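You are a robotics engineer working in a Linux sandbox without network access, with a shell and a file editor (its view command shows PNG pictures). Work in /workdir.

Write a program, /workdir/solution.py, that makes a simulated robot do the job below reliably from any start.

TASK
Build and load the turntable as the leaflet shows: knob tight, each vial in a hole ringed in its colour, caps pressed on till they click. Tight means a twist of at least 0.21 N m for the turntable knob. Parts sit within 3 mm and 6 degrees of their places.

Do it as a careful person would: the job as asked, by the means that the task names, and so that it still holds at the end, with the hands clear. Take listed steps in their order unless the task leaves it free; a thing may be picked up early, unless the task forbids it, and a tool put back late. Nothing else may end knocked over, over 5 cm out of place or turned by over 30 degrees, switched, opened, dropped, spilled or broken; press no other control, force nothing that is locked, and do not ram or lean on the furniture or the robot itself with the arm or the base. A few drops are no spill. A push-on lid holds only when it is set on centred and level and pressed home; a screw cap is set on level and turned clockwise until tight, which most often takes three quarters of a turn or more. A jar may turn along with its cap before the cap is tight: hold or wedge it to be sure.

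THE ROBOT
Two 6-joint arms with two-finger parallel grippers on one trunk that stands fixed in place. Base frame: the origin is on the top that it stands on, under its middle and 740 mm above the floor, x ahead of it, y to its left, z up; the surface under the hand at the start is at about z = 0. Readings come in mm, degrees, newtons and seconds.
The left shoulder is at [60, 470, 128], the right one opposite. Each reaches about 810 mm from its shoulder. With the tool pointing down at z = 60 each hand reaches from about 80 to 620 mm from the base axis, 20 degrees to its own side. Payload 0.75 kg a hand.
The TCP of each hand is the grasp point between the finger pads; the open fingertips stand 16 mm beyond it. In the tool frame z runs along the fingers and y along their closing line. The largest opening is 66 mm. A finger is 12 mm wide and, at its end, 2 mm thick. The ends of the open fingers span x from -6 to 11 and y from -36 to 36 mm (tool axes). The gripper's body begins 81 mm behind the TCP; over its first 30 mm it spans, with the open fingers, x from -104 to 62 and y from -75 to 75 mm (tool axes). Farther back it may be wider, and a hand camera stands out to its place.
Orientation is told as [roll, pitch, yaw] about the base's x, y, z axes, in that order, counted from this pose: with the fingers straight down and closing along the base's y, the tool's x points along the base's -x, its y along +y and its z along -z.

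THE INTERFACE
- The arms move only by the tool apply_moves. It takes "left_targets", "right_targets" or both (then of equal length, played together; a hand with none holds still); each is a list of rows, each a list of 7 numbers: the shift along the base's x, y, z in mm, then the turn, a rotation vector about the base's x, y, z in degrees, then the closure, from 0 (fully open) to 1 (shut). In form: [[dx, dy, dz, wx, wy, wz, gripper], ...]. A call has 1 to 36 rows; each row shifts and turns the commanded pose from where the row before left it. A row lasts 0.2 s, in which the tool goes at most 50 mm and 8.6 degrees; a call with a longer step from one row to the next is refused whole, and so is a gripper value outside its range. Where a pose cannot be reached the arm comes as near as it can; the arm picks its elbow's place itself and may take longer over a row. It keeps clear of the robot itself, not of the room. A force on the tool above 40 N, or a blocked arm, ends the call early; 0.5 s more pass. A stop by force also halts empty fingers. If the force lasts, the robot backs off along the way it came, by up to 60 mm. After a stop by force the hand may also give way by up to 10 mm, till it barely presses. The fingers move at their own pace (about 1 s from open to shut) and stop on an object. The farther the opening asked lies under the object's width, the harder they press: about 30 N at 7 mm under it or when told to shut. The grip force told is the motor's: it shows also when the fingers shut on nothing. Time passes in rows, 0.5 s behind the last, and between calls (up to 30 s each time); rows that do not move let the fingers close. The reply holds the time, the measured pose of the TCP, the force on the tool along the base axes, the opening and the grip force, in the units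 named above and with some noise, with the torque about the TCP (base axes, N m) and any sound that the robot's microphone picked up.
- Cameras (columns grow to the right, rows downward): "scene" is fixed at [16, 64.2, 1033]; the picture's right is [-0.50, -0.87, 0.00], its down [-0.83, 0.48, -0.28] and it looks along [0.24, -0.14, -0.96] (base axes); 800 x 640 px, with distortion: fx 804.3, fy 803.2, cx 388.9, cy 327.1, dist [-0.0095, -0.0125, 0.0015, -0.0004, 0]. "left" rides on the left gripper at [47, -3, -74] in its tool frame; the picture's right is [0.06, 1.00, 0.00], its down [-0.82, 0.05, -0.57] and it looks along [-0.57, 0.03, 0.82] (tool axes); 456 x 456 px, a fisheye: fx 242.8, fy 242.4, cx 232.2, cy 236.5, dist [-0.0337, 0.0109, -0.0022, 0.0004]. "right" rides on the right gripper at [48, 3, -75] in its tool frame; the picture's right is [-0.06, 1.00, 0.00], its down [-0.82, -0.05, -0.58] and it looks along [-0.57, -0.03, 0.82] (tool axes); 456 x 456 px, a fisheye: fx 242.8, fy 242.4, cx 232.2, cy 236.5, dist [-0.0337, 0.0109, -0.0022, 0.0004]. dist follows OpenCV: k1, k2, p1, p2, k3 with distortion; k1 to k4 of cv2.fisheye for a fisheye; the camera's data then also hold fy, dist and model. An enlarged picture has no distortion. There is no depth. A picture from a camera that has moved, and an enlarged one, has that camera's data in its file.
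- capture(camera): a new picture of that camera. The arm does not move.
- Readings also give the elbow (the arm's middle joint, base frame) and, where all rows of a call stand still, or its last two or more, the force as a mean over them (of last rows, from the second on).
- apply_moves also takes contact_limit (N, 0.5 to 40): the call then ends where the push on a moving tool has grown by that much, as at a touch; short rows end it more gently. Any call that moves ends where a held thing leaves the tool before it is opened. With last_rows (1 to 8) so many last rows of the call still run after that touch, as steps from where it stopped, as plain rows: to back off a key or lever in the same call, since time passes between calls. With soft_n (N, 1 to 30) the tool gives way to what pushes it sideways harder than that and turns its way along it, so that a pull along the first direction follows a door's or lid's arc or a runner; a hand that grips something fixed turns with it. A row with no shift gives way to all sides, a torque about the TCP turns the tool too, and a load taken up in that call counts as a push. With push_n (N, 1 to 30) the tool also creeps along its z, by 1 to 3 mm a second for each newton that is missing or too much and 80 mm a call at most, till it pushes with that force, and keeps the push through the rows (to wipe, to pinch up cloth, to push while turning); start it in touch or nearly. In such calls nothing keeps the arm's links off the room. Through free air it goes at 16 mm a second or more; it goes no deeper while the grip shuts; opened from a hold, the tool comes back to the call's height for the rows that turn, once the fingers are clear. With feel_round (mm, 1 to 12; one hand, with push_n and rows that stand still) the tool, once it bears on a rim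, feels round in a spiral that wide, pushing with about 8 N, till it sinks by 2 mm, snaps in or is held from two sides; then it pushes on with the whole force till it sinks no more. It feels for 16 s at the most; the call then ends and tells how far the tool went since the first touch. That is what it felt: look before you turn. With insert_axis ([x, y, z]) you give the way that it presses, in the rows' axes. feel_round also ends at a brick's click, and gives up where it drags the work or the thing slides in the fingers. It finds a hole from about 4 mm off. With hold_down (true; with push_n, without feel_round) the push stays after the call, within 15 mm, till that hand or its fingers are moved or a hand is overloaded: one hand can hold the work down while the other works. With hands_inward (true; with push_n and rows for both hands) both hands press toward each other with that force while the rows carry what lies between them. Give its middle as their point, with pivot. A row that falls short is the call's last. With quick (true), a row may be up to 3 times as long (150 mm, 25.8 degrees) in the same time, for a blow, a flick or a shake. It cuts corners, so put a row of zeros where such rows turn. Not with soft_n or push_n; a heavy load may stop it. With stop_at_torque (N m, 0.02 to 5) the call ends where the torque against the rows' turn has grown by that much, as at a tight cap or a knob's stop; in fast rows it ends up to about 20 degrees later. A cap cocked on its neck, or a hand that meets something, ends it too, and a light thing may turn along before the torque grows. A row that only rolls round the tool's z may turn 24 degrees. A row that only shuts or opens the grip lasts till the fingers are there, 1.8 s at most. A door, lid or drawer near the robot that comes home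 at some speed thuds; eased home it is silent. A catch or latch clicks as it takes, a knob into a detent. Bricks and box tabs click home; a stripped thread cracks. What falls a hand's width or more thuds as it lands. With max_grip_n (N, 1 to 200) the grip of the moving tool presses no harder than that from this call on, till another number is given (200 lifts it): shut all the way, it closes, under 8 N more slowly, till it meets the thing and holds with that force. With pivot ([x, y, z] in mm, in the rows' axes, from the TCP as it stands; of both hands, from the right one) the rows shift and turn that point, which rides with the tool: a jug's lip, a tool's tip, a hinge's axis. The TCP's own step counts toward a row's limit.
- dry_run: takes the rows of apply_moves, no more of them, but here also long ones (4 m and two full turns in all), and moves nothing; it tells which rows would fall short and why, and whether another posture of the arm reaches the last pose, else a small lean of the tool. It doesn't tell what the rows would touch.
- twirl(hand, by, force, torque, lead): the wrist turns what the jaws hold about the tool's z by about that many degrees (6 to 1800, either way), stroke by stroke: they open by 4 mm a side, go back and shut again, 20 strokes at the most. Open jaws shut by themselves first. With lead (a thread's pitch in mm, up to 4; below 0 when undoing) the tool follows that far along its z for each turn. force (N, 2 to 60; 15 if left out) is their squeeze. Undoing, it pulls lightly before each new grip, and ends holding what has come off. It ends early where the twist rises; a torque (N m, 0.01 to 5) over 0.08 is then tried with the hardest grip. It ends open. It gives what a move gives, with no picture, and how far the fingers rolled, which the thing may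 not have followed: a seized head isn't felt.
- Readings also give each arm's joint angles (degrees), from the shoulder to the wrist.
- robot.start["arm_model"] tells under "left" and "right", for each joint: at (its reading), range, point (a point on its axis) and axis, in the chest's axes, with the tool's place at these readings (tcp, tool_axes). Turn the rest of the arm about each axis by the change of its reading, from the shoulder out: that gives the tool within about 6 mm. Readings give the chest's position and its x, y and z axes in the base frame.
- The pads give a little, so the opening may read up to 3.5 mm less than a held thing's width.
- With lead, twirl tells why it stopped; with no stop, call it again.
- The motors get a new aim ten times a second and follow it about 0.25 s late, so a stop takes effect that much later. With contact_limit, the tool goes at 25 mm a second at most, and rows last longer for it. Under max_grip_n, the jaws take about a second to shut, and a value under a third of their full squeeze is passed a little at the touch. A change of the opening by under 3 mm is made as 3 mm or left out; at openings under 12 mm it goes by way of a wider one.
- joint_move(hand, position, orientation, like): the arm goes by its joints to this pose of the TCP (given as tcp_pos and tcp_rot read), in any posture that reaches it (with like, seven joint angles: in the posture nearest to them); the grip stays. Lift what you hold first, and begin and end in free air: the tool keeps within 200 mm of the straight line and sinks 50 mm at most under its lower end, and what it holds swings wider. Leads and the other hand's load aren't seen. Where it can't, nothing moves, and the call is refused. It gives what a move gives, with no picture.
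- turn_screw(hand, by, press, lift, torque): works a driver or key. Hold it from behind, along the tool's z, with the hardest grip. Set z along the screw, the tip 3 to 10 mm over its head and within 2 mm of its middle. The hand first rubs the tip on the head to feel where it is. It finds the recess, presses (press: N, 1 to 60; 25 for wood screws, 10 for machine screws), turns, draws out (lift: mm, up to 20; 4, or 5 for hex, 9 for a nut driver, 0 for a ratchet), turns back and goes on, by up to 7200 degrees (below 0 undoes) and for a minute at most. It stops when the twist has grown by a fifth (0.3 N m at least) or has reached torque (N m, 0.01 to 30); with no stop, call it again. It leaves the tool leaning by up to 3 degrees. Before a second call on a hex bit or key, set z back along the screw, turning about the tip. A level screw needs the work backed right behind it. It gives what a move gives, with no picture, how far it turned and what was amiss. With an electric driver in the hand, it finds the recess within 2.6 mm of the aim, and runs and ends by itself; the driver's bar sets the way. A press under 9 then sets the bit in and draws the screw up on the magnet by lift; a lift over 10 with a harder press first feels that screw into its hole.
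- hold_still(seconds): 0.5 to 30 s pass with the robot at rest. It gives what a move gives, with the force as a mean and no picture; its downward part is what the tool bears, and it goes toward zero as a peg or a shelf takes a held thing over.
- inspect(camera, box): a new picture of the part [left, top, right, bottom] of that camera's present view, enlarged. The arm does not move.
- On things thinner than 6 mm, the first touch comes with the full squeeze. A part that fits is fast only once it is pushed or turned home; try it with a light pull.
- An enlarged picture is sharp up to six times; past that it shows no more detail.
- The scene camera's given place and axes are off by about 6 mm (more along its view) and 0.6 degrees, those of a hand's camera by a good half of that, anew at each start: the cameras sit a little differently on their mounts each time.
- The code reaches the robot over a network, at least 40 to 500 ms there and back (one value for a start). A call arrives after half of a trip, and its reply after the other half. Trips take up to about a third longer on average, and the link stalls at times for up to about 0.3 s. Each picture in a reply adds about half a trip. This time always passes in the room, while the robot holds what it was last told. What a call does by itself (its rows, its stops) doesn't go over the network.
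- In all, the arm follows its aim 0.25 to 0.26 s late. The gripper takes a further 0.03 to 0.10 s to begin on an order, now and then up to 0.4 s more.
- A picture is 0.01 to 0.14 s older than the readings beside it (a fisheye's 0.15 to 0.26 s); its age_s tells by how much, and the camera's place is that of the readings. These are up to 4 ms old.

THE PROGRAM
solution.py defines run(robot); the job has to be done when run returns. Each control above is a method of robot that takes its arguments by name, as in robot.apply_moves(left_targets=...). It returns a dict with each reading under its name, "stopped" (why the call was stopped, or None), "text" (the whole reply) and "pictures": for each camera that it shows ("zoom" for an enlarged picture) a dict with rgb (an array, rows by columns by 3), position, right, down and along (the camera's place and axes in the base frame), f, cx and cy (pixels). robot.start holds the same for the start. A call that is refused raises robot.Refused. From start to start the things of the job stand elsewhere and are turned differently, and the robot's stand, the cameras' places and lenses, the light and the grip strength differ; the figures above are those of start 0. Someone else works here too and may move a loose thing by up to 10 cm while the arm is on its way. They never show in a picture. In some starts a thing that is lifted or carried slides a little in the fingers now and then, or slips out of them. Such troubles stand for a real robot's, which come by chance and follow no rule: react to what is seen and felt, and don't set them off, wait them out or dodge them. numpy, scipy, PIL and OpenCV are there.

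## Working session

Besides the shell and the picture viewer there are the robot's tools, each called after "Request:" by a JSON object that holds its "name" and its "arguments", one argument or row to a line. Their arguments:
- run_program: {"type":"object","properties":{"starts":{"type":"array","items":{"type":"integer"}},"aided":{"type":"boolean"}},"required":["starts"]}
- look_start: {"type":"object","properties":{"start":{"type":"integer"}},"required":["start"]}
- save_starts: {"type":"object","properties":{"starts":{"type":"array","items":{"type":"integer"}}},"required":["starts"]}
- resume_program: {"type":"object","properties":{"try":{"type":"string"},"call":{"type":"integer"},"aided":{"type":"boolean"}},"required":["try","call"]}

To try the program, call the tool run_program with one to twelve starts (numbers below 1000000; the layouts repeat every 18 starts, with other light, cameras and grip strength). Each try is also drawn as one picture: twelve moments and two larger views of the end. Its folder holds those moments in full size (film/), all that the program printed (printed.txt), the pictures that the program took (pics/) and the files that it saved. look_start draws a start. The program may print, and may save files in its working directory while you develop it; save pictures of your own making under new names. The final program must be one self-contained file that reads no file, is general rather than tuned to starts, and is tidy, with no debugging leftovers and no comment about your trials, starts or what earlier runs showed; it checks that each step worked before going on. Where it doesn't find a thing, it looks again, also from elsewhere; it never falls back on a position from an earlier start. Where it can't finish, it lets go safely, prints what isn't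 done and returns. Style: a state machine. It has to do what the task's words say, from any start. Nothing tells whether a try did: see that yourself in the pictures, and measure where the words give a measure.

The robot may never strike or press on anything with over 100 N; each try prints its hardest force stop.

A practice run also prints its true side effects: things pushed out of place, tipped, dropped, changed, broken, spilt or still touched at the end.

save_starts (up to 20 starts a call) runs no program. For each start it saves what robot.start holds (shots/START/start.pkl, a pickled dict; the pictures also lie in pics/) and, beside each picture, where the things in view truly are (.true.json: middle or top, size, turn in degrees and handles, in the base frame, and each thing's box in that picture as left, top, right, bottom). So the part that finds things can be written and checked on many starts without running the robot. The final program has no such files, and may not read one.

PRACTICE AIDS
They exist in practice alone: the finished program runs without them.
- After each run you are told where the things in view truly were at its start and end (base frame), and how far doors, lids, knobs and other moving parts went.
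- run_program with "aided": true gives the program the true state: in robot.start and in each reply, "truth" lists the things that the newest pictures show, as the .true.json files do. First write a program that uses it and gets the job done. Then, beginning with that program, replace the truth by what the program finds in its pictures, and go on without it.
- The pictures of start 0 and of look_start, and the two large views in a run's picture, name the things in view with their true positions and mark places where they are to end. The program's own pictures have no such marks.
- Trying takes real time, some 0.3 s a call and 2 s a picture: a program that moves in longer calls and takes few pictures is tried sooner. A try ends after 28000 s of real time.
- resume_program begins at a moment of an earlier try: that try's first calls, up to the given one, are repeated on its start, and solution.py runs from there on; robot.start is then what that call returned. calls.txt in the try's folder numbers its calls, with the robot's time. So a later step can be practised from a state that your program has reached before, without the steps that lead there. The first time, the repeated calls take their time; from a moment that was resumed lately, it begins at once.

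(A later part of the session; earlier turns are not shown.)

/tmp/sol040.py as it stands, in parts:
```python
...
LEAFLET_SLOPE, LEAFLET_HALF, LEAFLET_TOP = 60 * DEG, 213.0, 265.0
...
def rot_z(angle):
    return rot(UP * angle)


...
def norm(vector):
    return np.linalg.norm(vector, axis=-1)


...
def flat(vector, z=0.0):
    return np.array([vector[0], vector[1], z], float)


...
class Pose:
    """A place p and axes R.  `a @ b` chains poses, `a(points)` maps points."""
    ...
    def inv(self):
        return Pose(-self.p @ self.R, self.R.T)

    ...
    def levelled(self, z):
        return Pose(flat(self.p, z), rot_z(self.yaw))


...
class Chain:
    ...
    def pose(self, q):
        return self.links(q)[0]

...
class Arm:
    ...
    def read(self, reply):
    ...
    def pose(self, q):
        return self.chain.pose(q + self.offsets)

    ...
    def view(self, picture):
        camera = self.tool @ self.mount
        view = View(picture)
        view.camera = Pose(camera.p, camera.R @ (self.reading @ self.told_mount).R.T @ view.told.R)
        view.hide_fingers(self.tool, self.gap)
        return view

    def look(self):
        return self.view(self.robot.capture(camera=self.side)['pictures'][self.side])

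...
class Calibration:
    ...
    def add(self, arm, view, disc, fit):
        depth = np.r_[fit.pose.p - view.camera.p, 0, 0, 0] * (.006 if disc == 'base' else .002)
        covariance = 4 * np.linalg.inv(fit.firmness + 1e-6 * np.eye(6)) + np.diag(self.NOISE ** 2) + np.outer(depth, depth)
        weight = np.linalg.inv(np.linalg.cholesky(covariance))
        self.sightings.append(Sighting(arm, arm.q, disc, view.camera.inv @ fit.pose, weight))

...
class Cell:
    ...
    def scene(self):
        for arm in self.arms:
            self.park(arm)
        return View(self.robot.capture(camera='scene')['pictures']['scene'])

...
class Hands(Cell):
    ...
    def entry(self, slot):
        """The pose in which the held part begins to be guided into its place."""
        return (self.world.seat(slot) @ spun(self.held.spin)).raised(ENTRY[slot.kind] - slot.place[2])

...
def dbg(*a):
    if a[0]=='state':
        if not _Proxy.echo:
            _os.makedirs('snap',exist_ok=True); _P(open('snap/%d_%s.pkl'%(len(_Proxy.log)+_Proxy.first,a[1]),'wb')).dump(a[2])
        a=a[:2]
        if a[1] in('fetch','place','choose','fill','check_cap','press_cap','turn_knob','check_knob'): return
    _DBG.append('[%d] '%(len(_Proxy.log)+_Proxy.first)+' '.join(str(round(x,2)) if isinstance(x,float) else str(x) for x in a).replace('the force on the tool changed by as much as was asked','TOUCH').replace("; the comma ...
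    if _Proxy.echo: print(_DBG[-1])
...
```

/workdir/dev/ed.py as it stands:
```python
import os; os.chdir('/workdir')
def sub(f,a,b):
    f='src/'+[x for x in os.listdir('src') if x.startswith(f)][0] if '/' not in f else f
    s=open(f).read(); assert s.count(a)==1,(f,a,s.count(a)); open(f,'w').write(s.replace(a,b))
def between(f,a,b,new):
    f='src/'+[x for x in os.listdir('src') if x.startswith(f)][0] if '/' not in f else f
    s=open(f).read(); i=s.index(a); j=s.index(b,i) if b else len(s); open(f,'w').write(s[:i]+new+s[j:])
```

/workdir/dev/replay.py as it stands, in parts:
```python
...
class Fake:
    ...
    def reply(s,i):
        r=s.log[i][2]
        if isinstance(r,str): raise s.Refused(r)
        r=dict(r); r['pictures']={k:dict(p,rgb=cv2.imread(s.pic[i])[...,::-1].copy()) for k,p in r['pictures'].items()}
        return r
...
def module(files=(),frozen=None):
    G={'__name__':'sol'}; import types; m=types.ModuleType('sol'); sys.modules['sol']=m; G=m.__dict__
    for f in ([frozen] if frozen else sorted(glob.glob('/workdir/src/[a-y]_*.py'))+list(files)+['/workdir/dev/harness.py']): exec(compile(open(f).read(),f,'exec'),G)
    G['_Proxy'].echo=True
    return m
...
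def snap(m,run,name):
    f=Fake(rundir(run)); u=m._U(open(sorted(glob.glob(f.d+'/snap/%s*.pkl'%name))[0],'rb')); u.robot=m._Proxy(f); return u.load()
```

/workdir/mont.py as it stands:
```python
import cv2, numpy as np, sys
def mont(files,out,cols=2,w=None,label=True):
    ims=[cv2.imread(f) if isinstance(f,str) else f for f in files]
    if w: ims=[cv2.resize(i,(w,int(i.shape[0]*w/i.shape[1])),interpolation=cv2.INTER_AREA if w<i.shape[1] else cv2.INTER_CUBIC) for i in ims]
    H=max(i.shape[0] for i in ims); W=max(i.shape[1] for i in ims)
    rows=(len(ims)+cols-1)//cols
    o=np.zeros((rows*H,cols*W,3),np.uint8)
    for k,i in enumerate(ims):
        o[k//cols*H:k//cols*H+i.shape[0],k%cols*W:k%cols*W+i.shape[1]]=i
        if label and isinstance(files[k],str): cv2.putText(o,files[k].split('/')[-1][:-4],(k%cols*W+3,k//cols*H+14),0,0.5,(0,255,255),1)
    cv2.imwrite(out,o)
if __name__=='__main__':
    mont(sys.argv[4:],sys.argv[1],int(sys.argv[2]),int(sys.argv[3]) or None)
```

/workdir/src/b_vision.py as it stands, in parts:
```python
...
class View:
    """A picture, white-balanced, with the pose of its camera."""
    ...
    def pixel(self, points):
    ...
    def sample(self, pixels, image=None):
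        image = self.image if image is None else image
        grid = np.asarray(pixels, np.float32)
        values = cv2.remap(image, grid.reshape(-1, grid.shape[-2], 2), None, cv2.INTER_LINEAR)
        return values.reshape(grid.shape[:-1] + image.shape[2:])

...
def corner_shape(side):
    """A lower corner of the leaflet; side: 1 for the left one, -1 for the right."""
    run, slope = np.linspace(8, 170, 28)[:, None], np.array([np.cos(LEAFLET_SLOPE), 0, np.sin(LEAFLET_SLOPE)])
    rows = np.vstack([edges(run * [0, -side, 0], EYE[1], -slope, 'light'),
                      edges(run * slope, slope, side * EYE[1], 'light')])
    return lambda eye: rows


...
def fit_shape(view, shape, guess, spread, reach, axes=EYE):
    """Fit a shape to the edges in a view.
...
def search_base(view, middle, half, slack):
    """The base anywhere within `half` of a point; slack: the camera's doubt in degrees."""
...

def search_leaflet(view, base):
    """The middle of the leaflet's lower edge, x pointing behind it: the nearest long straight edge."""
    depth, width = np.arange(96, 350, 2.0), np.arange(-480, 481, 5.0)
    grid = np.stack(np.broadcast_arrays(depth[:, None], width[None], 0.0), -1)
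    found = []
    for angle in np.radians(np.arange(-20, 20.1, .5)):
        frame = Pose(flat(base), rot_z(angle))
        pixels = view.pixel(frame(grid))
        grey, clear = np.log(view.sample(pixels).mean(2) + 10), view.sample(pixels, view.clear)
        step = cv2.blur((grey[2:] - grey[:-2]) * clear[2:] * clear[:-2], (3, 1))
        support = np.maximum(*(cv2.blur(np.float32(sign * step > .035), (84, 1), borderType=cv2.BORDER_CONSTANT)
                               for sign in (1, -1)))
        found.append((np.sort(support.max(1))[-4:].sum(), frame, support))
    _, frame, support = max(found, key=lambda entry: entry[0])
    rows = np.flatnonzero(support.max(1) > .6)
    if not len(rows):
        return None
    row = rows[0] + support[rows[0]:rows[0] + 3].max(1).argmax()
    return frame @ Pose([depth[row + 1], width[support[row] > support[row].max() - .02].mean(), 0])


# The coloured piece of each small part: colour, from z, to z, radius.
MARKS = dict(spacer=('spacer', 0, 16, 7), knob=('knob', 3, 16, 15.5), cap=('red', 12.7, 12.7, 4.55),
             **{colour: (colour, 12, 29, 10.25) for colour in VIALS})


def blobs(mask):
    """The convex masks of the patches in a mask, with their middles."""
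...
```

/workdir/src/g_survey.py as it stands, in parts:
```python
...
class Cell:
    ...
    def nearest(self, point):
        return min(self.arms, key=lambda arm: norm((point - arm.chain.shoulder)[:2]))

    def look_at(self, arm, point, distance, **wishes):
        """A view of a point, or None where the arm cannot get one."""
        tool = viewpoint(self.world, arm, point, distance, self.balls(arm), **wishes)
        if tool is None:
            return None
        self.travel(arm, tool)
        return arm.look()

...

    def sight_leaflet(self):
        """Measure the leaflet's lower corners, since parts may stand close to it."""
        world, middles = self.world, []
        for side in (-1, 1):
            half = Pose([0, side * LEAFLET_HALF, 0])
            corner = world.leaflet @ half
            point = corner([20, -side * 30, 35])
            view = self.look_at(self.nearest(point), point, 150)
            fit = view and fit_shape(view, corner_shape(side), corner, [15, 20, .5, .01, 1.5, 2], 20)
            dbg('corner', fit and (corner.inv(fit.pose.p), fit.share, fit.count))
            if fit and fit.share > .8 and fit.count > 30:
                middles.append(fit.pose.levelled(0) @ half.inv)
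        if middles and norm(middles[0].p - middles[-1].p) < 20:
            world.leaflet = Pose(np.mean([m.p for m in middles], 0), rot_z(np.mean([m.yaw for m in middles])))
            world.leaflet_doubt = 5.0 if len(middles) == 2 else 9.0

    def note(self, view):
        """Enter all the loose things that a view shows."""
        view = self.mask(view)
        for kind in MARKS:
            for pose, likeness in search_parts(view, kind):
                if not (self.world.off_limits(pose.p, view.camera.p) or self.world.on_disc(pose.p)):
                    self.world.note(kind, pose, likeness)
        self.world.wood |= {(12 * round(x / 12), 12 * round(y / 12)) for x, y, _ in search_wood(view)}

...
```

```bash
cd /workdir; cat src/i_job.py
```

```text
# ---------------------------------------------------------------- the job, state by state

# Views that calibrate an arm: the hand's roll and lean in degrees, and its distance from the disc.
CALIBRATION_VIEWS = ((0, 0, 150), (70, 0, 130), (-70, 15, 130), (20, -19, 140), (-20, 27, 130),
                     (110, 10, 170), (-40, 0, 170), (40, 27, 170))
# Sweeps over the table for a part that is missing: the hand's roll in degrees, and its distance.
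SEARCHES = ((60, 150), (-70, 150), (140, 130))
# The pushes on a cap, in newtons, round by round.
PUSHES = ((17, 22), (18, 24), (22, 30))
MOST_STEPS = 500
STROKE = 138 * DEG                      # the wrist turns the knob from minus this angle to plus
TIGHT = .26                             # N m as read: the 0.21 asked for, and the wrist's own friction


class Job(Hands):
    """Each state does one step and returns the next state; None ends the job."""

    def __init__(self, robot):
        super().__init__(robot)
        self.slot = self.part = self.plan = self.spot = self.pose = None
        self.searches = self.troubles = self.rounds = self.reviews = 0
        self.twisted = 0.0

    def find_discs(self):
        world, view = self.world, self.scene()
        self.spot_discs(view, [300, 50], 300, 1)
        self.scout('base')
        if world.base is None:
            return self.finish
        world.leaflet = search_leaflet(view, world.base.p)
        if world.leaflet is None:
            view = self.look_at(self.nearest(world.base.p), world.base.p, 240)
            world.leaflet = (view and search_leaflet(view, world.base.p)) or Pose(world.base.p + [DISC_R + 30, 0, 0])
        self.scout('plate')
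        return self.calibrate if world.colours else self.finish

    def calibrate(self):
        world, calibration, rough = self.world, self.calibration, self.world.base.p
        for arm in self.arms[::-1]:
            near, far = sorted(('base', 'plate'), key=lambda name: norm(self.disc(name).p - arm.chain.shoulder))
            for view in CALIBRATION_VIEWS:
                if calibration.count(arm) < 5:
                    self.sight(arm, near, *view)
            if near == 'plate':
                self.sight(arm, far, 0, 27, 130)
        world.base = calibration.discs.get('base', world.base)
        if norm(world.base.p - rough) < 30:
            world.leaflet = world.leaflet.shifted(world.base.p - rough)
        plate, = world.of_kind('plate')
        plate.pose = calibration.discs.get('plate', plate.pose)
        dbg('cal', calibration.cost, [(calibration.count(a), np.degrees(a.offsets)) for a in self.arms])
        return self.survey

    def survey(self):
        self.sight_leaflet()
        self.sweep(TABLE)
        self.world.lay_out()
        dbg('found', {k: len(self.world.of_kind(k)) for k in NEEDED})
        return self.choose

    def choose(self):
        """Pick the next place to fill, a part for it, and the way to take that."""
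        world = self.world
        self.slot = slot = world.next_slot()
        if slot is None:
            return self.review
        if slot.begun:
            return self.resume
        if world.lacking() and self.searches <= len(SEARCHES):
            return self.search
        self.searches *= bool(world.lacking())
        seat, self.spot = world.seat(slot), None
        for self.part in world.parts:
            ways = self.part.posture != UPRIGHT and salvage_plans(world, self.arms, self.part)
            if ways and (self.part.kind == slot.kind or self.part.failures < 3 and ways[0].cost < BRUSH + 10):
                self.plan = ways[self.part.failures // 2 * 3 % len(ways)]
                dbg('== salvage', self.part.kind, self.part.posture, '->', self.plan.posture, self.plan.arm.side, self.plan.width, np.arccos(-self.plan.hand.R[2, 2]) / DEG, self.plan.cost, self.part.pose.p)
                return self.salvage
        parts = sorted((part for part in world.of_kind(slot.kind) if part.posture == UPRIGHT),
                       key=lambda part: norm(part.pose.p - seat.p) + 500 * (part.failures - part.likeness))
        for self.part in parts:
            ways = not self.part.propped and plans(world, self.arms, self.part, seat, slot)
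            if ways:
                self.plan = ways[self.part.failures % len(ways)]
                dbg('==', slot.name, self.plan.arm.side, np.arccos(-self.plan.hand.R[2, 2]) / DEG, self.plan.cost, self.part.pose.p)
                return self.fetch
        return self.relay

    def search(self):
        """Look for missing parts: first round where one was last seen, then all over the table."""
        world = self.world
        dbg('search', self.searches, world.lacking(), world.last_seen)
        if 'plate' in world.lacking():
            self.scout('plate')
        if self.searches:
            roll, distance = SEARCHES[self.searches - 1]
            self.sweep(TABLE, roll * DEG, distance, lambda: not world.lacking())
        elif world.last_seen is not None:
            self.sweep(TABLE[norm(TABLE - world.last_seen) < 150], enough=lambda: not world.lacking())
        self.searches += 1
        return self.choose

    def relay(self):
        """No one grasp brings a part to its place: move it to where a second one does, or move what is in its way."""
        world, slot = self.world, self.slot
        seat, wanted = world.seat(slot), world.of_kind(slot.kind)
        neighbours = [part for part in world.parts if part.kind != 'plate' and part not in wanted
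                      and any(norm(part.pose.p - other.pose.p) < 45 for other in wanted)]
        for self.part in (part for part in wanted + neighbours if part.posture == UPRIGHT):
            kind, pose = self.part.kind, self.part.pose
            for spot in world.free_spots(kind, (pose.p + 2 * seat.p) / 3, self.part)[:60:3]:
                self.spot = spot @ Pose(R=rot_z(pose.yaw))
                ways = plans(world, self.arms, self.part, self.spot)
                only_clearing = kind != slot.kind or self.part.propped
                if ways and (only_clearing or plans(world, self.arms, Part(kind, self.spot), seat, slot)):
                    self.plan = ways[0]
                    dbg('== relay', slot.name, kind, self.plan.arm.side, self.plan.cost, pose.p, spot.p)
                    return self.salvage
        self.spot = None
        for self.part in wanted + neighbours if slot.kind != 'plate' else ():
            ways = salvage_plans(world, self.arms, self.part)
            if ways:
                self.plan = ways[self.part.failures % len(ways)]
                return self.salvage
        slot.failures += PATIENCE // 2
        raise Trouble(f'no part for the {slot.name} is to be had')

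    def salvage(self):
        self.part.failures += 1
        self.take(self.plan, self.part)
        return self.put_aside

    def fetch(self):
        slot, arm = self.slot, self.plan.arm
        if slot.kind == 'plate' or slot.kind == 'spacer' and self.watcher is not arm:
            self.overview(arm, self.world.base.R @ self.plan.hand.R if slot.kind == 'plate' else arm.tool.R)
        self.part.failures += 1
        for hand in self.arms:
            hand.clicked = False
        self.take(self.plan, self.part)
        return self.place

    def place(self):
        """Put the held part in its place; a cap only loosely, the knob only onto the end of the spindle."""
        slot, self.rounds = self.slot, 0
        self.bring(slot)
        for _ in range(4):
            self.offer(slot)
            foot = self.set_down(slot, 4 if slot.kind in ('knob', 'cap') else 7)
            if slot.kind == 'knob':
                if norm(foot[:2]) < (1.6 if foot[2] < 9.3 else 1.0):
                    self.held, slot.begun = None, True
                    return self.turn_knob
                continue
            deep_enough = 5.0 if slot.kind == 'cap' else 3.5
            if foot[2] > deep_enough:
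                foot = self.bear(slot, 8, .8, feel_round=3)
            if foot[2] < deep_enough:
                slot.begun, slot.filled = slot.kind == 'cap', slot.kind != 'cap'
                self.let_go(22 if slot.begun else HOVER)
                return self.check_cap if slot.begun else self.choose
        raise Trouble(f'the {slot.name} does not go in')

    def resume(self):
        """Go back to a part that is in its place but not yet fast, or that may have dropped into it."""
        slot, clicked = self.slot, any(arm.clicked for arm in self.arms)
        ways = stances(self.world, self.arms, slot)
        if not ways:
            raise Trouble(f'no hand gets at the {slot.name}')
        plan = ways[slot.failures % min(len(ways), 3)]
        plan.arm.closure, plan.arm.clicked, self.rounds, self.twisted = 1 - 44 / FULL_GAP, clicked, 0, 0.0
        self.overview(plan.arm, self.world.base.R @ plan.hand.R)
        self.travel(plan.arm, (self.world.seat(slot) @ plan.hand).raised(22))
        return dict(cap=self.check_cap, knob=self.check_knob).get(slot.kind, self.check_seat)

    def check_seat(self):
        self.slot.begun = False
        pose = self.seen_in_place(self.active, self.slot)
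        return self.fill if pose and self.world.seat(self.slot).inv(pose.p)[2] < 3.5 else self.choose

    def inspect(self):
        """Look at the cap or the knob that is being made fast; it must still be there."""
        self.pose = self.seen_in_place(self.active, self.slot)
        if self.pose is None:
            self.slot.begun = self.slot.failures % 3 < 2
            raise Trouble(f'the {self.slot.name} is not in its place')
        return self.world.seat(self.slot).inv(self.pose.p)[2]

    def fill(self):
        self.slot.begun, self.slot.filled = False, True
        return self.choose

    def check_cap(self):
        """A cap is on once it has been pressed, and has been heard to take."""
        self.inspect()
        if self.rounds and self.active.clicked:
            return self.fill
        if self.rounds == len(PUSHES):
            self.slot.failures += PATIENCE // 2
            raise Trouble('the cap does not click')
        return self.press_cap

    def press_cap(self):
        """Press the middle of the cap with the shut fingertips."""
        arm, top = self.active, self.pose.levelled(CAP_SEAT + HEIGHT['cap'])
        axes = arm.tool.R
        lowest = [2.75 - 5 * np.clip(axes[2, 0] / .15, -1, 1), 0, TIP]
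        arm.grip(0)
        self.land(arm, Pose(lowest), Pose(top.raised(2).p, axes), 1.0)
        dbg('press', 4, arm.tool(lowest) - top.p, arm.force, arm.heard, arm.stopped)
        for push in PUSHES[self.rounds]:
            arm.press(push, arm.rest(10), touching=True)
            dbg('press', push, arm.tool(lowest) - top.p, arm.force, arm.heard, arm.stopped)
            if arm.clicked or norm((arm.tool(lowest) - top.p)[:2]) > 5:
                break
        self.rounds += 1
        arm.relax()
        self.rise(arm, 25)
        arm.grip(44)
        return self.check_cap

    def turn_knob(self):
        """One stroke of the wrist; where that runs into resistance low on the spindle, tighten."""
        arm = self.active
        seated = self.rounds and self.world.seat(self.slot).inv(self.pose.p)[2] < 3.5
        arm.relax(.6 * DEG)
        runs_free = arm.roll(STROKE, stop_at_torque=.15)
        dbg('stroke', arm.torque[2], arm.gap, self.world.seat(self.slot).inv(arm.tool.p), arm.stopped)
        self.twisted = self.twist(arm) if seated and not runs_free else 0.0
        arm.relax()
        arm.grip(44)
        if arm.q[5] * arm.chain.clockwise > STROKE / 2:
            arm.roll(-STROKE)
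        return self.check_knob

    def check_knob(self):
        """The knob is done when it is seated and tight; else take a new grip on it."""
        arm, height = self.active, self.inspect()
        if self.twisted > TIGHT and height < 2:
            self.rise(arm)
            return self.fill
        self.rounds += 1
        if self.rounds > 16:
            self.slot.failures += PATIENCE // 2
            raise Trouble('the knob does not get tight')
        yaw = np.arctan2(-arm.tool.R[0, 1], arm.tool.R[1, 1])
        tool = Pose(self.world.seat(self.slot)([0, 0, max(height, 0) + 22]), tool_axes(yaw, 0))
        if norm((arm.tool.p - tool.p) * [1, 1, .4]) > 1.3:
            self.settle(arm, tool, 1.2)
        arm.grip(0)
        return self.turn_knob

    def twist(self, arm):
        """Turn the knob on slowly, pressing the turntable onto the table so that it stays: the highest twist."""
        highest, level = 0, arm.tool.p[2]
        for _ in range(10):
            rows = arm.rest(2) + [[0.0, 0.0, 0.0, *map(float, arm.reading.R[:, 2] * .6), arm.closure]] * 5 + arm.rest(2)
            arm.press(14, rows, touching=True)
            dbg('twist %.2f' % arm.torque[2], arm.stopped, arm.heard, self.world.seat(self.slot).inv(arm.tool.p), arm.gap)
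            if arm.tool.p[2] < level - 3:       # the pads slide down toward the hub, which would feel tight
                break
            highest = max(highest, arm.torque[2])
            if highest > TIGHT + .08 or highest > max(.15, arm.torque[2] + .06):
                break
        return highest

    def put_aside(self):
        """Put the held part down on a free spot of the table."""
        held = self.held
        spots = [self.spot] if self.spot else self.world.free_spots(held.kind, held.place.p)[:90:3]
        self.spot = None
        costs = np.array([self.spin_costs(spot) + index / 10 for index, spot in enumerate(spots)])
        if np.isinf(costs.min(initial=np.inf)):
            raise Trouble(f'there is no room to put the {held.kind} down')
        index, spin = np.unravel_index(costs.argmin(), costs.shape)
        self.stand(spots[index] @ spun(spin))
        return self.choose

    def recover(self):
        """After a trouble: get the hand clear, put down what it holds, and choose anew."""
        world, slot, arm, held = self.world, self.slot, self.active, self.held
        self.troubles += 1
        if slot:
            slot.failures += 1
        if held and not self.holds(arm, held.width):
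            slot.begun = held.kind == slot.kind != 'plate' and norm(self.foot(slot)[:2]) < 10
            world.last_seen, world.phantoms, self.held, self.searches = flat(held.place.p), [], None, 0
        if not self.held:
            arm.grip(min(FULL_GAP, arm.gap + 12))
        self.rise(arm)
        if self.troubles > 4 * PATIENCE:
            return self.finish
        if self.held:
            return self.put_aside
        return self.choose if world.slots else self.find_discs

    def review(self):
        """Look the finished work over; go back to the knob or a cap that does not show in its place."""
        arm, self.reviews = self.active, self.reviews + 1
        slots = [slot for slot in self.world.slots if slot.filled and slot.kind in ('knob', 'cap')]
        if not slots or self.reviews > 2:
            return self.finish
        arm.closure, arm.clicked = 0.0, True
        self.overview(arm, tool_axes(arm.heading(self.world.base.p), 0))
        for slot in slots:
            if self.seen_in_place(arm, slot) is None:
                slot.begun, slot.filled = True, False
        return self.finish if all(slot.filled for slot in slots) else self.choose

    def finish(self):
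        if self.held:
            self.active.press(3, self.active.rest(30))
            self.let_go()
        for arm in self.arms:
            self.park(arm)
        undone = [slot.name for slot in self.world.slots if not slot.filled] if self.world.slots else ['everything']
        print('Not done: ' + ', '.join(undone) if undone else 'The turntable is built and loaded.')

    def work(self, state):
        for _ in range(MOST_STEPS):
            dbg('state', state.__name__, self)
            try:
                state = state()
            except (Trouble, self.robot.Refused, ArithmeticError, ValueError) as trouble:
                print(f'{state.__name__}: {trouble}')
                dbg('TROUBLE', trouble, self.active.stopped, self.active.heard, '' if isinstance(trouble, Trouble) else _tb.format_exc())
                state = self.recover
            if state is None:
                return
        self.finish()


def run(robot):
    job = Job(robot)
    job.work(job.find_discs)
```

View /workdir/runs/040_start50/pics/004_scene.png

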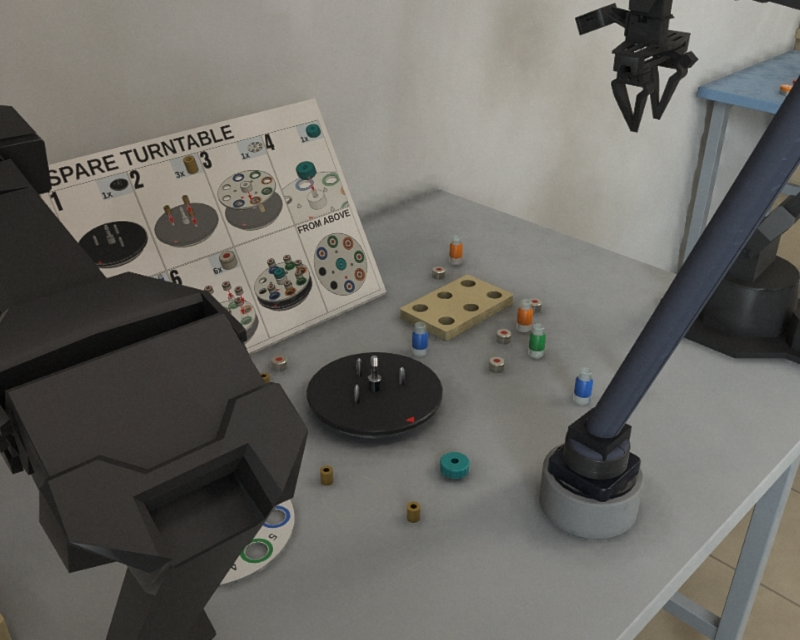

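```bash
cd /workdir/dev; cat > t36.py <<'E'
import replay as R, numpy as np, glob, os
m=R.module()
for d in sorted(glob.glob('/workdir/runs/03[4-7]_start*')+glob.glob('/workdir/runs/040_start*'),key=lambda d:(int(d.split('start')[1])%18,d)):
    run=os.path.basename(d)
    s=sorted(glob.glob(d+'/snap/*_choose.pkl'))
    try:
        a=R.snap(m,run,'*_survey'); b=R.snap(m,run,os.path.basename(s[0])[:-4])
    except Exception as e:
        print(run,e); continue
    cs=[l.split('corner')[1].strip()[-28:] for l in open(d+'/dbg.txt') if '] corner' in l]
    w=b.world
    print(int(d.split('start')[1])%18,run,'rough',a.world.leaflet.p.round()[:2],round(a.world.leaflet.yaw/m.DEG,1),'fine',w.leaflet.p.round()[:2],round(w.leaflet.yaw/m.DEG,1),w.leaflet_doubt,'base',w.base.p.round()[:2], 'rel',w.leaflet.inv(w.base.p).round()[:2])
E
python3 t36.py; python3 pics.py 2 456 040_start50:29,040_start50:31,040_start50:34; cat pics.py
```

```text
0 034_start18 rough [483.0   3.0] -1.0 fine [486.0  -0.0] -0.7 5.0 base [362.0 -18.0] rel [-124.0  -19.0]
0 037_start36 rough [475.0  36.0] -0.5 fine [475.0  36.0] -0.5 15.0 base [360.0 -16.0] rel [-114.0  -53.0]
1 034_start19 rough [507.0  30.0] -0.5 fine [521.0  25.0] -0.1 5.0 base [293.0  -3.0] rel [-228.0  -28.0]
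1 037_start37 rough [511.0  31.0] -1.0 fine [521.0  26.0] 0.1 5.0 base [343.0 -33.0] rel [-177.0  -59.0]
2 034_start20 rough [518.0 159.0] -2.5 fine [518.0 159.0] -2.5 15.0 base [334.0 -26.0] rel [-176.0 -193.0]
2 037_start38 rough [510.0 137.0] -3.5 fine [518.0 126.0] -3.4 5.0 base [332.0 -26.0] rel [-178.0 -164.0]
3 034_start21 rough [454.0  72.0] -1.0 fine [470.0  73.0] 0.1 5.0 base [278.0 -25.0] rel [-192.0  -97.0]
3 037_start39 rough [465.0  76.0] 0.0 fine [468.0  72.0] -0.2 5.0 base [276.0 -25.0] rel [-191.0  -98.0]
4 034_start22 rough [520.0 -21.0] 0.0 fine [524.0 -20.0] 0.5 5.0 base [332.0 -86.0] rel [-193.0  -64.0]
4 037_start40 rough [515.0 -21.0] 0.5 fine [526.0 -19.0] 0.0 5.0 base [256.0 -78.0] rel [-269.0  -59.0]
5 035_start23 rough [517.0  90.0] -2.5 fine [526.0  81.0] -1.9 5.0 base [344.0 -67.0] rel [-177.0 -153.0]
5 037_start41 rough [511.0  93.0] -1.5 fine [527.0  82.0] -1.5 5.0 base [344.0 -67.0] rel [-179.0 -153.0]
6 035_start24 rough [402.0  30.0] -5.5 fine [402.0  30.0] -5.5 15.0 base [201.0 -59.0] rel [-191.0 -107.0]
6 037_start42 rough [397.0  68.0] -5.5 fine [400.0  70.0] -3.6 5.0 base [199.0 -59.0] rel [-192.0 -141.0]
7 035_start25 rough [475.0 -22.0] 0.0 fine [485.0 -27.0] 0.5 5.0 base [272.0 -75.0] rel [-214.0  -46.0]
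7 037_start43 rough [476.0 -24.0] 0.0 fine [487.0 -27.0] 0.3 5.0 base [273.0 -75.0] rel [-214.0  -47.0]
8 036_start26 rough [519.0  19.0] -1.0 fine [531.0  14.0] -1.2 5.0 base [353.0 -49.0] rel [-177.0  -67.0]
8 040_start44 rough [529.0  15.0] -2.0 fine [531.0  13.0] -1.0 5.0 base [354.0 -49.0] rel [-176.0  -65.0]
9 035_start27 rough [509.0  25.0] -1.5 fine [518.0  25.0] -2.3 5.0 base [247.0 -41.0] rel [-267.0  -77.0]
9 040_start45 rough [511.0  25.0] -2.0 fine [518.0  25.0] -1.6 5.0 base [310.0 -20.0] rel [-207.0  -52.0]
10 035_start28 rough [534.0 -64.0] 1.0 fine [538.0 -64.0] 1.3 5.0 base [ 359.0 -137.0] rel [-181.0  -69.0]
10 040_start46 rough [529.0 -65.0] 1.5 fine [538.0 -64.0] 1.3 5.0 base [ 359.0 -137.0] rel [-181.0  -68.0]
11 034_start11 rough [502.0  84.0] -4.0 fine [506.0  77.0] -3.3 5.0 base [269.0 -37.0] rel [-230.0 -128.0]
11 036_start29 rough [495.0  78.0] -3.5 fine [506.0  76.0] -3.2 5.0 base [269.0 -38.0] rel [-230.0 -127.0]
11 040_start47 rough [499.0  77.0] -4.0 fine [508.0  77.0] -3.0 5.0 base [270.0 -37.0] rel [-231.0 -127.0]
12 035_start30 rough [498.0  63.0] -1.0 fine [508.0  56.0] 0.1 5.0 base [356.0   6.0] rel [-152.0  -49.0]
12 040_start48 rough [493.0 111.0] -0.5 fine [493.0 111.0] -0.5 15.0 base [357.0   6.0] rel [-135.0 -106.0]
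13 036_start31 rough [484.0  37.0] 0.5 fine [485.0  32.0] 0.1 5.0 base [289.0 -27.0] rel [-197.0  -59.0]
13 040_start49 rough [479.0  41.0] 0.0 fine [487.0  32.0] 0.2 5.0 base [290.0 -27.0] rel [-197.0  -58.0]
14 036_start32 rough [460.0   4.0] -1.0 fine [460.0   4.0] -1.0 15.0 base [280.0  37.0] rel [-180.0   30.0]
14 040_start50 rough [ 473.0 -123.0] -3.0 fine [ 473.0 -123.0] -3.0 15.0 base [282.0  37.0] rel [-199.0  150.0]
15 036_start33 rough [462.0 -42.0] -0.5 fine [486.0 -59.0] -0.3 5.0 base [ 317.0 -165.0] rel [-169.0 -108.0]
15 040_start51 rough [475.0 -57.0] -0.5 fine [486.0 -58.0] -0.0 5.0 base [ 317.0 -166.0] rel [-169.0 -108.0]
16 036_start34 rough [518.0 -20.0] -0.5 fine [537.0 -37.0] -0.6 5.0 base [ 307.0 -112.0] rel [-230.0  -77.0]
16 040_start52 rough [539.0 -35.0] -1.0 fine [539.0 -37.0] -1.2 5.0 base [ 307.0 -112.0] rel [-230.0  -80.0]
17 036_start35 rough [503.0 -38.0] -1.0 fine [523.0 -54.0] -0.0 5.0 base [ 331.0 -139.0] rel [-193.0  -85.0]
17 040_start53 rough [514.0 -47.0] -0.5 fine [522.0 -54.0] -0.2 5.0 base [ 331.0 -139.0] rel [-190.0  -86.0]
# pics.py cols width RUN:call,call ... -> v/a.png
from replay import *
ims=[]
for a in sys.argv[3:]:
    r,c=a.split(':'); f=Fake(rundir(r))
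    for n in map(int,c.split(',')):
        i=max(k for k in f.pic if k<n); im=cv2.imread(f.pic[i]); im=np.clip(im*(150/np.percentile(im,80)),0,255).astype(np.uint8); cv2.putText(im,'%s %d'%(r,i+1),(4,20),0,.7,(0,255,255),2); ims.append(im)
mont(ims,'../v/a.png',int(sys.argv[1]),int(sys.argv[2]))Traceback (most recent call last):
  File "/workdir/dev/pics.py", line 5, in <module>
    r,c=a.split(':'); f=Fake(rundir(r))
    ^^^
ValueError: too many values to unpack (expected 2)
```

```bash
cd /workdir/dev; cat > t37.py <<'E'
import replay as R, numpy as np, glob, os, cv2
from mont import mont
ims=[]
for run in '037_start36 034_start20 035_start24 040_start48 036_start32 036_start34'.split():
    f=sorted(glob.glob('/workdir/runs/%s/pics/*scene.png'%run))[1]
    im=cv2.imread(f); cv2.putText(im,run,(4,20),0,.7,(0,255,255),2); ims.append(im)
mont(ims,'../v/a.png',3,600)
E
python3 t37.py; cp ../v/a.png ../v/b.png; python3 pics.py 3 400 040_start50:29,31 037_start36:29,31,33,35; grep corner ../runs/0{37_start36,34_start20,35_start24,40_start48,36_start32}/dbg.txt | cut -c1-150; ls ../shots
```

```text
../runs/037_start36/dbg.txt:[32] corner (array([11.9,  4.4,  0.0]), np.float64(0.5714285714285714), 56)
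../runs/037_start36/dbg.txt:[35] corner (array([12.5, -0.2,  0.0]), np.float64(0.39285714285714285), 56)
../runs/034_start20/dbg.txt:[34] corner (array([2.3, 0.5, 0.0]), np.float64(0.6078431372549019), 51)
../runs/034_start20/dbg.txt:[37] corner (array([ 3.6, -0.2,  0.0]), np.float64(0.4107142857142857), 56)
../runs/035_start24/dbg.txt:[28] corner (array([ 4.3, -0.0,  0.0]), np.float64(0.39285714285714285), 56)
../runs/035_start24/dbg.txt:[31] corner (array([ -8.6, -10.2,  -0.0]), np.float64(0.5535714285714286), 56)
../runs/040_start48/dbg.txt:[30] corner (array([18.2,  2.5,  0.0]), np.float64(0.673469387755102), 49)
../runs/040_start48/dbg.txt:[33] corner (array([14.0,  0.1,  0.0]), np.float64(0.37254901960784315), 51)
../runs/036_start32/dbg.txt:[30] corner (array([10.0, -0.4,  0.0]), np.float64(0.4230769230769231), 52)
../runs/036_start32/dbg.txt:[33] corner (array([17.2, -6.9,  0.0]), np.float64(0.5535714285714286), 56)
0
1
10
11
12
13
14
15
16
17
2
3
4
5
6
7
8
9
```

View /workdir/v/b.png

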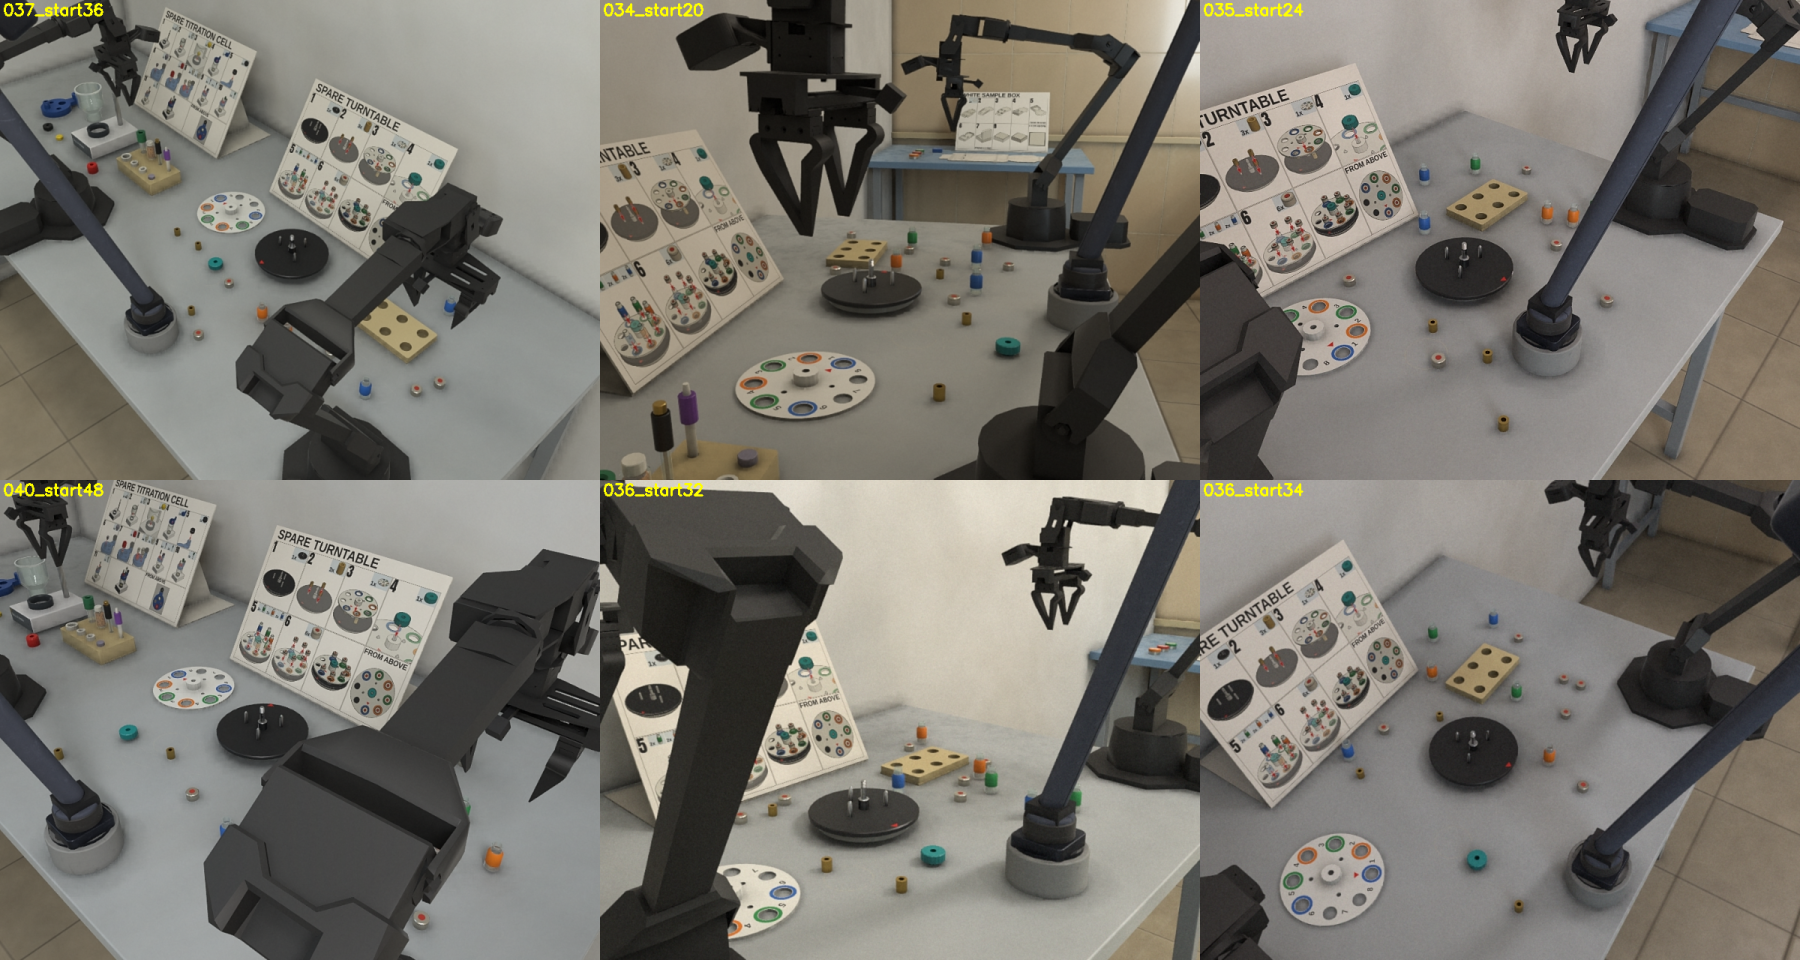

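View /workdir/v/a.png

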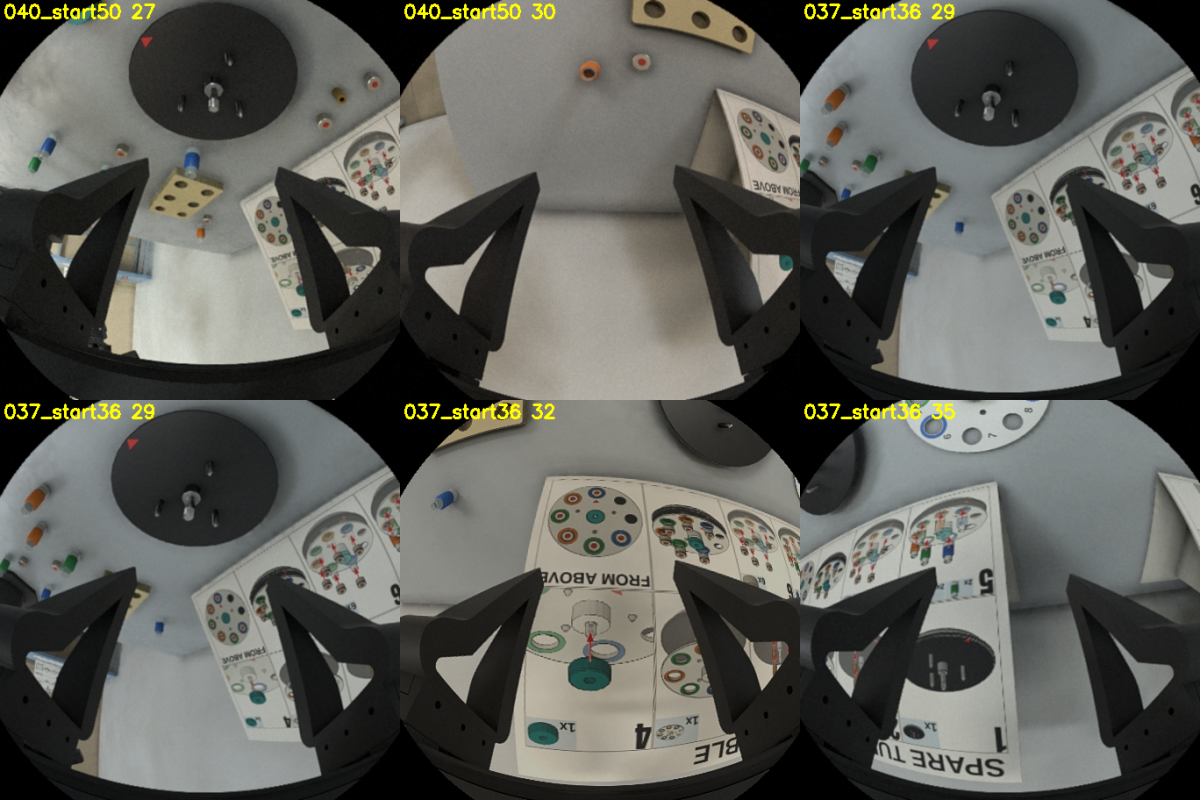

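```bash
cd /workdir/dev; cp -r ../src ../bak/src_v4; cat > /tmp/e.py <<'E'
from ed import sub
import re
s=open('/workdir/src/b_vision.py').read()
a=s.index('def search_leaflet'); b=s.index('# The coloured piece')
s=s[:a]+'''def search_leaflet(view, base):
    """The middle of the leaflet's lower edge, x pointing behind it: the nearest long straight edge.

    A stretch where no edge shows counts against a place, unless it is out of view or behind a dark arm.
    """
    depth, width = np.arange(96, 350, 2.0), np.arange(-480, 481, 5.0)
    grid = np.stack(np.broadcast_arrays(depth[:, None], width[None], 0.0), -1)
    brightness, found = view.image.mean(2), []
    lit = cv2.erode(view.clear & (brightness > .55 * view.level), np.ones((3, 3)))
    for angle in np.radians(np.arange(-20, 20.1, .5)):
        frame = Pose(flat(base), rot_z(angle))
        pixels = view.pixel(frame(grid))
        grey, clear = np.log(view.sample(pixels, brightness) + 10), view.sample(pixels, lit)
        seen = clear[2:] * clear[:-2]
        step = cv2.blur((grey[2:] - grey[:-2]) * seen, (3, 1))
        votes = [np.float32(seen * np.where(sign * step > .035, 1, -.5)) for sign in (1, -1)]
        support = np.max([cv2.blur(v, (85, 1), borderType=cv2.BORDER_CONSTANT) for v in votes], 0) * (abs(width) < 280)
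        found.append((np.sort(support.max(1))[-4:].sum(), frame, support))
    _, frame, support = max(found, key=lambda entry: entry[0])
    rows = np.flatnonzero(support.max(1) > max(.2, .6 * support.max()))
    if not len(rows):
        return None
    row = rows[0] + support[rows[0]:rows[0] + 3].max(1).argmax()
    return frame @ Pose([depth[row + 1], width[support[row] > support[row].max() - .01].mean(), 0])


'''+s[b:]
open('/workdir/src/b_vision.py','w').write(s)
E
PYTHONPATH=. python3 /tmp/e.py
cat > t38.py <<'E'
import replay as R, numpy as np, glob, os, cv2, pickle
m=R.module()
TRUE={0:(486,0,-.7),1:(521,25,0),2:(518,126,-3.4),3:(469,72,0),4:(525,-20,.2),5:(526,82,-1.7),6:(400,70,-3.6),7:(486,-27,.4),8:(531,14,-1.1),9:(518,25,-2),10:(538,-64,1.3),11:(507,77,-3.2),12:(508,56,.1),13:(486,32,.1),14:(475,40,-1),15:(486,-59,-.2),16:(538,-37,-.9),17:(522,-54,-.1)}
seen=set()
for d in sorted(glob.glob('/workdir/runs/*_start*'),key=lambda d:(int(d.split('start')[1])%18,d[::-1])):
    n=int(d.split('start')[1])
    if n in seen or int(os.path.basename(d)[:3])<28: continue
    try: f=R.Fake(d); i=next(i for i,(k,kw,r) in enumerate(f.log) if k=='capture' and kw['camera']=='scene')
    except Exception as e: continue
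    seen.add(n)
    v=m.View(f.reply(i)['pictures']['scene'])
    b=m.search_base(v,[300,50],300,1)
    if not b: print(n,'no base'); continue
    l=m.search_leaflet(v,b.pose.p)
    t=TRUE[n%18]
    print(n%18,n,l and ((l.p[:2]-t[:2]).round(),round(l.yaw/m.DEG-t[2],1)))
E
python3 t38.py
```

```text
0 36 (array([-24.0,  -8.0]), np.float64(0.2))
0 18 (array([-4.0, -4.0]), np.float64(0.7))
1 37 (array([-16.0,  17.0]), np.float64(-1.0))
1 19 (array([ -8.0, -16.0]), np.float64(0.0))
20 no base
2 38 (array([-12.0,  12.0]), np.float64(-0.1))
3 21 (array([-23.0,   9.0]), np.float64(-0.5))
3 39 (array([3.0, 0.0]), np.float64(0.0))
4 40 (array([-7.0, -9.0]), np.float64(0.3))
4 22 (array([-7.0, -4.0]), np.float64(-0.2))
5 41 (array([-22.0,  12.0]), np.float64(0.7))
5 23 (array([-11.0,  -1.0]), np.float64(-0.3))
6 42 (array([10.0,  5.0]), np.float64(-1.9))
6 24 (array([16.0,  4.0]), np.float64(-1.9))
7 43 (array([-2.0, -9.0]), np.float64(0.1))
7 25 (array([-8.0,  7.0]), np.float64(0.1))
8 44 (array([ 7.0, -5.0]), np.float64(-0.4))
8 26 (array([-21.0,  -4.0]), np.float64(0.6))
8 8 (array([-6.0,  9.0]), np.float64(-0.4))
9 45 (array([  1.0, -17.0]), np.float64(0.0))
9 27 (array([-12.0,  -4.0]), np.float64(0.5))
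10 46 (array([-6.0, -3.0]), np.float64(0.2))
10 28 (array([-10.0, -17.0]), np.float64(0.2))
11 11 (array([ 2.0, 13.0]), np.float64(-0.3))
11 47 (array([ -5.0, -21.0]), np.float64(-0.8))
11 29 (array([ -3.0, -12.0]), np.float64(-0.3))
12 30 (array([ -2.0, -10.0]), np.float64(-0.1))
12 48 (array([-15.0,  18.0]), np.float64(-0.6))
13 31 (array([ 1.0, -0.0]), np.float64(0.4))
13 49 (array([-12.0,   2.0]), np.float64(0.4))
14 50 (array([-5.0, -5.0]), np.float64(0.0))
32 no base
15 51 (array([-17.0,  10.0]), np.float64(-0.3))
33 no base
16 52 (array([-2.0, -4.0]), np.float64(-0.1))
16 34 (array([-26.0,  27.0]), np.float64(-0.1))
16 16 (array([  3.0, -13.0]), np.float64(0.4))
17 53 (array([-7.0, -2.0]), np.float64(-0.4))
17 35 (array([-27.0,  13.0]), np.float64(-1.4))
```

```bash
cd /workdir/dev; cat > /tmp/e.py <<'E'
from ed import sub
s=open('/workdir/src/g_survey.py').read()
a=s.index('    def sight_leaflet'); b=s.index('    def note(self, view)')
s=s[:a]+'''    def sight_leaflet(self):
        """Measure the leaflet's lower corners, since parts may stand close to it."""
        world, middles = self.world, []
        for side in (-1, 1, -1):
            if len(middles) == 2:
                break
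            point = world.leaflet([20, side * (LEAFLET_HALF - 30), 35])
            view = self.look_at(self.nearest(point), point, 150)
            middle = view and (fit_corner(view, world.leaflet, side)
                               or fit_corner(view, search_leaflet(view, world.base.p), side))
            dbg('corner', middle and world.leaflet.inv(middle.p))
            if middle:
                middles = [other for other in middles if norm(other.p - middle.p) < 20] + [middle]
                world.leaflet = Pose(np.mean([m.p for m in middles], 0), rot_z(np.mean([m.yaw for m in middles])))
        world.leaflet_doubt = (15.0, 9.0, 5.0)[len(middles)]

'''+s[b:]
open('/workdir/src/g_survey.py','w').write(s)
sub('b_vision.py','''# The coloured piece of each''','''def fit_corner(view, leaflet, side):
    """The leaflet's pose as one of its corners tells it, or None where that is not near the guess."""
    half = Pose([0, side * LEAFLET_HALF, 0])
    fit = leaflet and fit_shape(view, corner_shape(side), leaflet @ half, [15, 20, .5, .01, 1.5, 2], 20)
    return fit.pose.levelled(0) @ half.inv if fit and fit.share > .8 and fit.count > 30 else None


# The coloured piece of each''')
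E
cat ed.py; PYTHONPATH=. python3 /tmp/e.py
cat > t39.py <<'E'
import replay as R, numpy as np, glob, os, cv2, pickle
m=R.module(); m.dbg=lambda *a:None
exec(open('t38.py').read().split('\n')[2])
for d in sorted(glob.glob('/workdir/runs/03[4-7]_start*')+glob.glob('/workdir/runs/040_start*'),key=lambda d:(int(d.split('start')[1])%18,d)):
    n=int(d.split('start')[1]); run=os.path.basename(d); t=TRUE[n%18]
    job=R.snap(m,run,'*_survey'); f=R.Fake(d)
    calls=[int(l[1:].split(']')[0]) for l in open(d+'/dbg.txt') if '] corner' in l]
    out=[]
    for side,c in zip((-1,1),calls):
        i=c-1; r=f.reply(i); name=f.log[i][1].get('camera')
        if not name: out.append('-'); continue
        arm=job.arms[name=='right']
        class Rb:
            def capture(s,**k): return r
        arm.robot=Rb(); v=arm.look()
        l=m.search_leaflet(v,job.world.base.p)
        p=m.fit_corner(v,l,side)
        out.append((l and tuple(map(int,l.p[:2]-t[:2])),p and tuple(map(int,p.p[:2]-t[:2]))))
    print(n%18,n,out)
E
python3 t39.py
```

```text
import os; os.chdir('/workdir')
def sub(f,a,b):
    f='src/'+[x for x in os.listdir('src') if x.startswith(f)][0] if '/' not in f else f
    s=open(f).read(); assert s.count(a)==1,(f,a,s.count(a)); open(f,'w').write(s.replace(a,b))
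def between(f,a,b,new):
    f='src/'+[x for x in os.listdir('src') if x.startswith(f)][0] if '/' not in f else f
    s=open(f).read(); i=s.index(a); j=s.index(b,i) if b else len(s); open(f,'w').write(s[:i]+new+s[j:])
0 18 [((-32, -291), None), ((-1, 158), None)]
0 36 [((-15, -287), None), ((-8, -167), None)]
1 19 [((-9, -212), None), ((-54, -176), None)]
1 37 [((-9, -210), None), ((-80, -196), None)]
2 20 [((26, -323), None), (None, None)]
2 38 [((87, -303), None), ((-85, -287), None)]
3 21 [((-18, -339), None), ((-73, -180), None)]
3 39 [((0, -250), None), ((-81, -192), None)]
4 22 [((-95, -238), None), ((-34, -197), None)]
4 40 [((-72, -233), None), ((-17, -233), None)]
5 23 [((-42, -295), None), ((-85, -261), None)]
5 41 [((-23, -277), None), ((-70, -267), None)]
6 24 [((-80, -246), None), ((-69, -130), None)]
6 42 [((45, -346), None), ((-83, -240), None)]
7 25 [((-48, -229), None), ((-109, -161), None)]
7 43 [((-23, -246), None), ((-109, -185), None)]
8 26 [((11, -226), None), ((-43, 108), None)]
8 44 [((-35, -202), None), ((-53, -231), None)]
9 27 [((-84, -269), None), ((-108, -96), None)]
9 45 [((-20, -190), None), (None, None)]
10 28 [((-80, -210), None), ((-35, -192), None)]
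10 46 [((-79, -210), None), ((-14, -185), (-13, -202))]
11 11 [((-19, -251), None), ((-138, -225), (-137, -219))]
11 29 [((39, -227), None), ((-121, -220), None)]
11 47 [((24, -293), None), ((-131, -219), None)]
12 30 [((4, -253), None), ((-51, -181), None)]
12 48 [((9, -311), None), ((-40, -249), None)]
13 31 [((-15, -305), None), ((-88, 215), None)]
13 49 [((-34, -327), None), ((-95, -156), (-95, -150))]
14 32 [((-10, -217), None), ((-73, -124), None)]
14 50 [((89, -303), None), ((-66, -77), (-61, -73))]
15 33 [((36, -247), None), ((-56, 42), None)]
15 51 [((-45, -205), None), ((-67, -170), None)]
16 34 [((-90, -256), None), ((-35, -14), None)]
16 52 [((-101, -250), None), ((-70, -47), None)]
17 35 [((-48, -254), None), ((1, -277), (3, -270))]
17 53 [((-93, -234), None), ((-11, -255), (-12, -245))]
```

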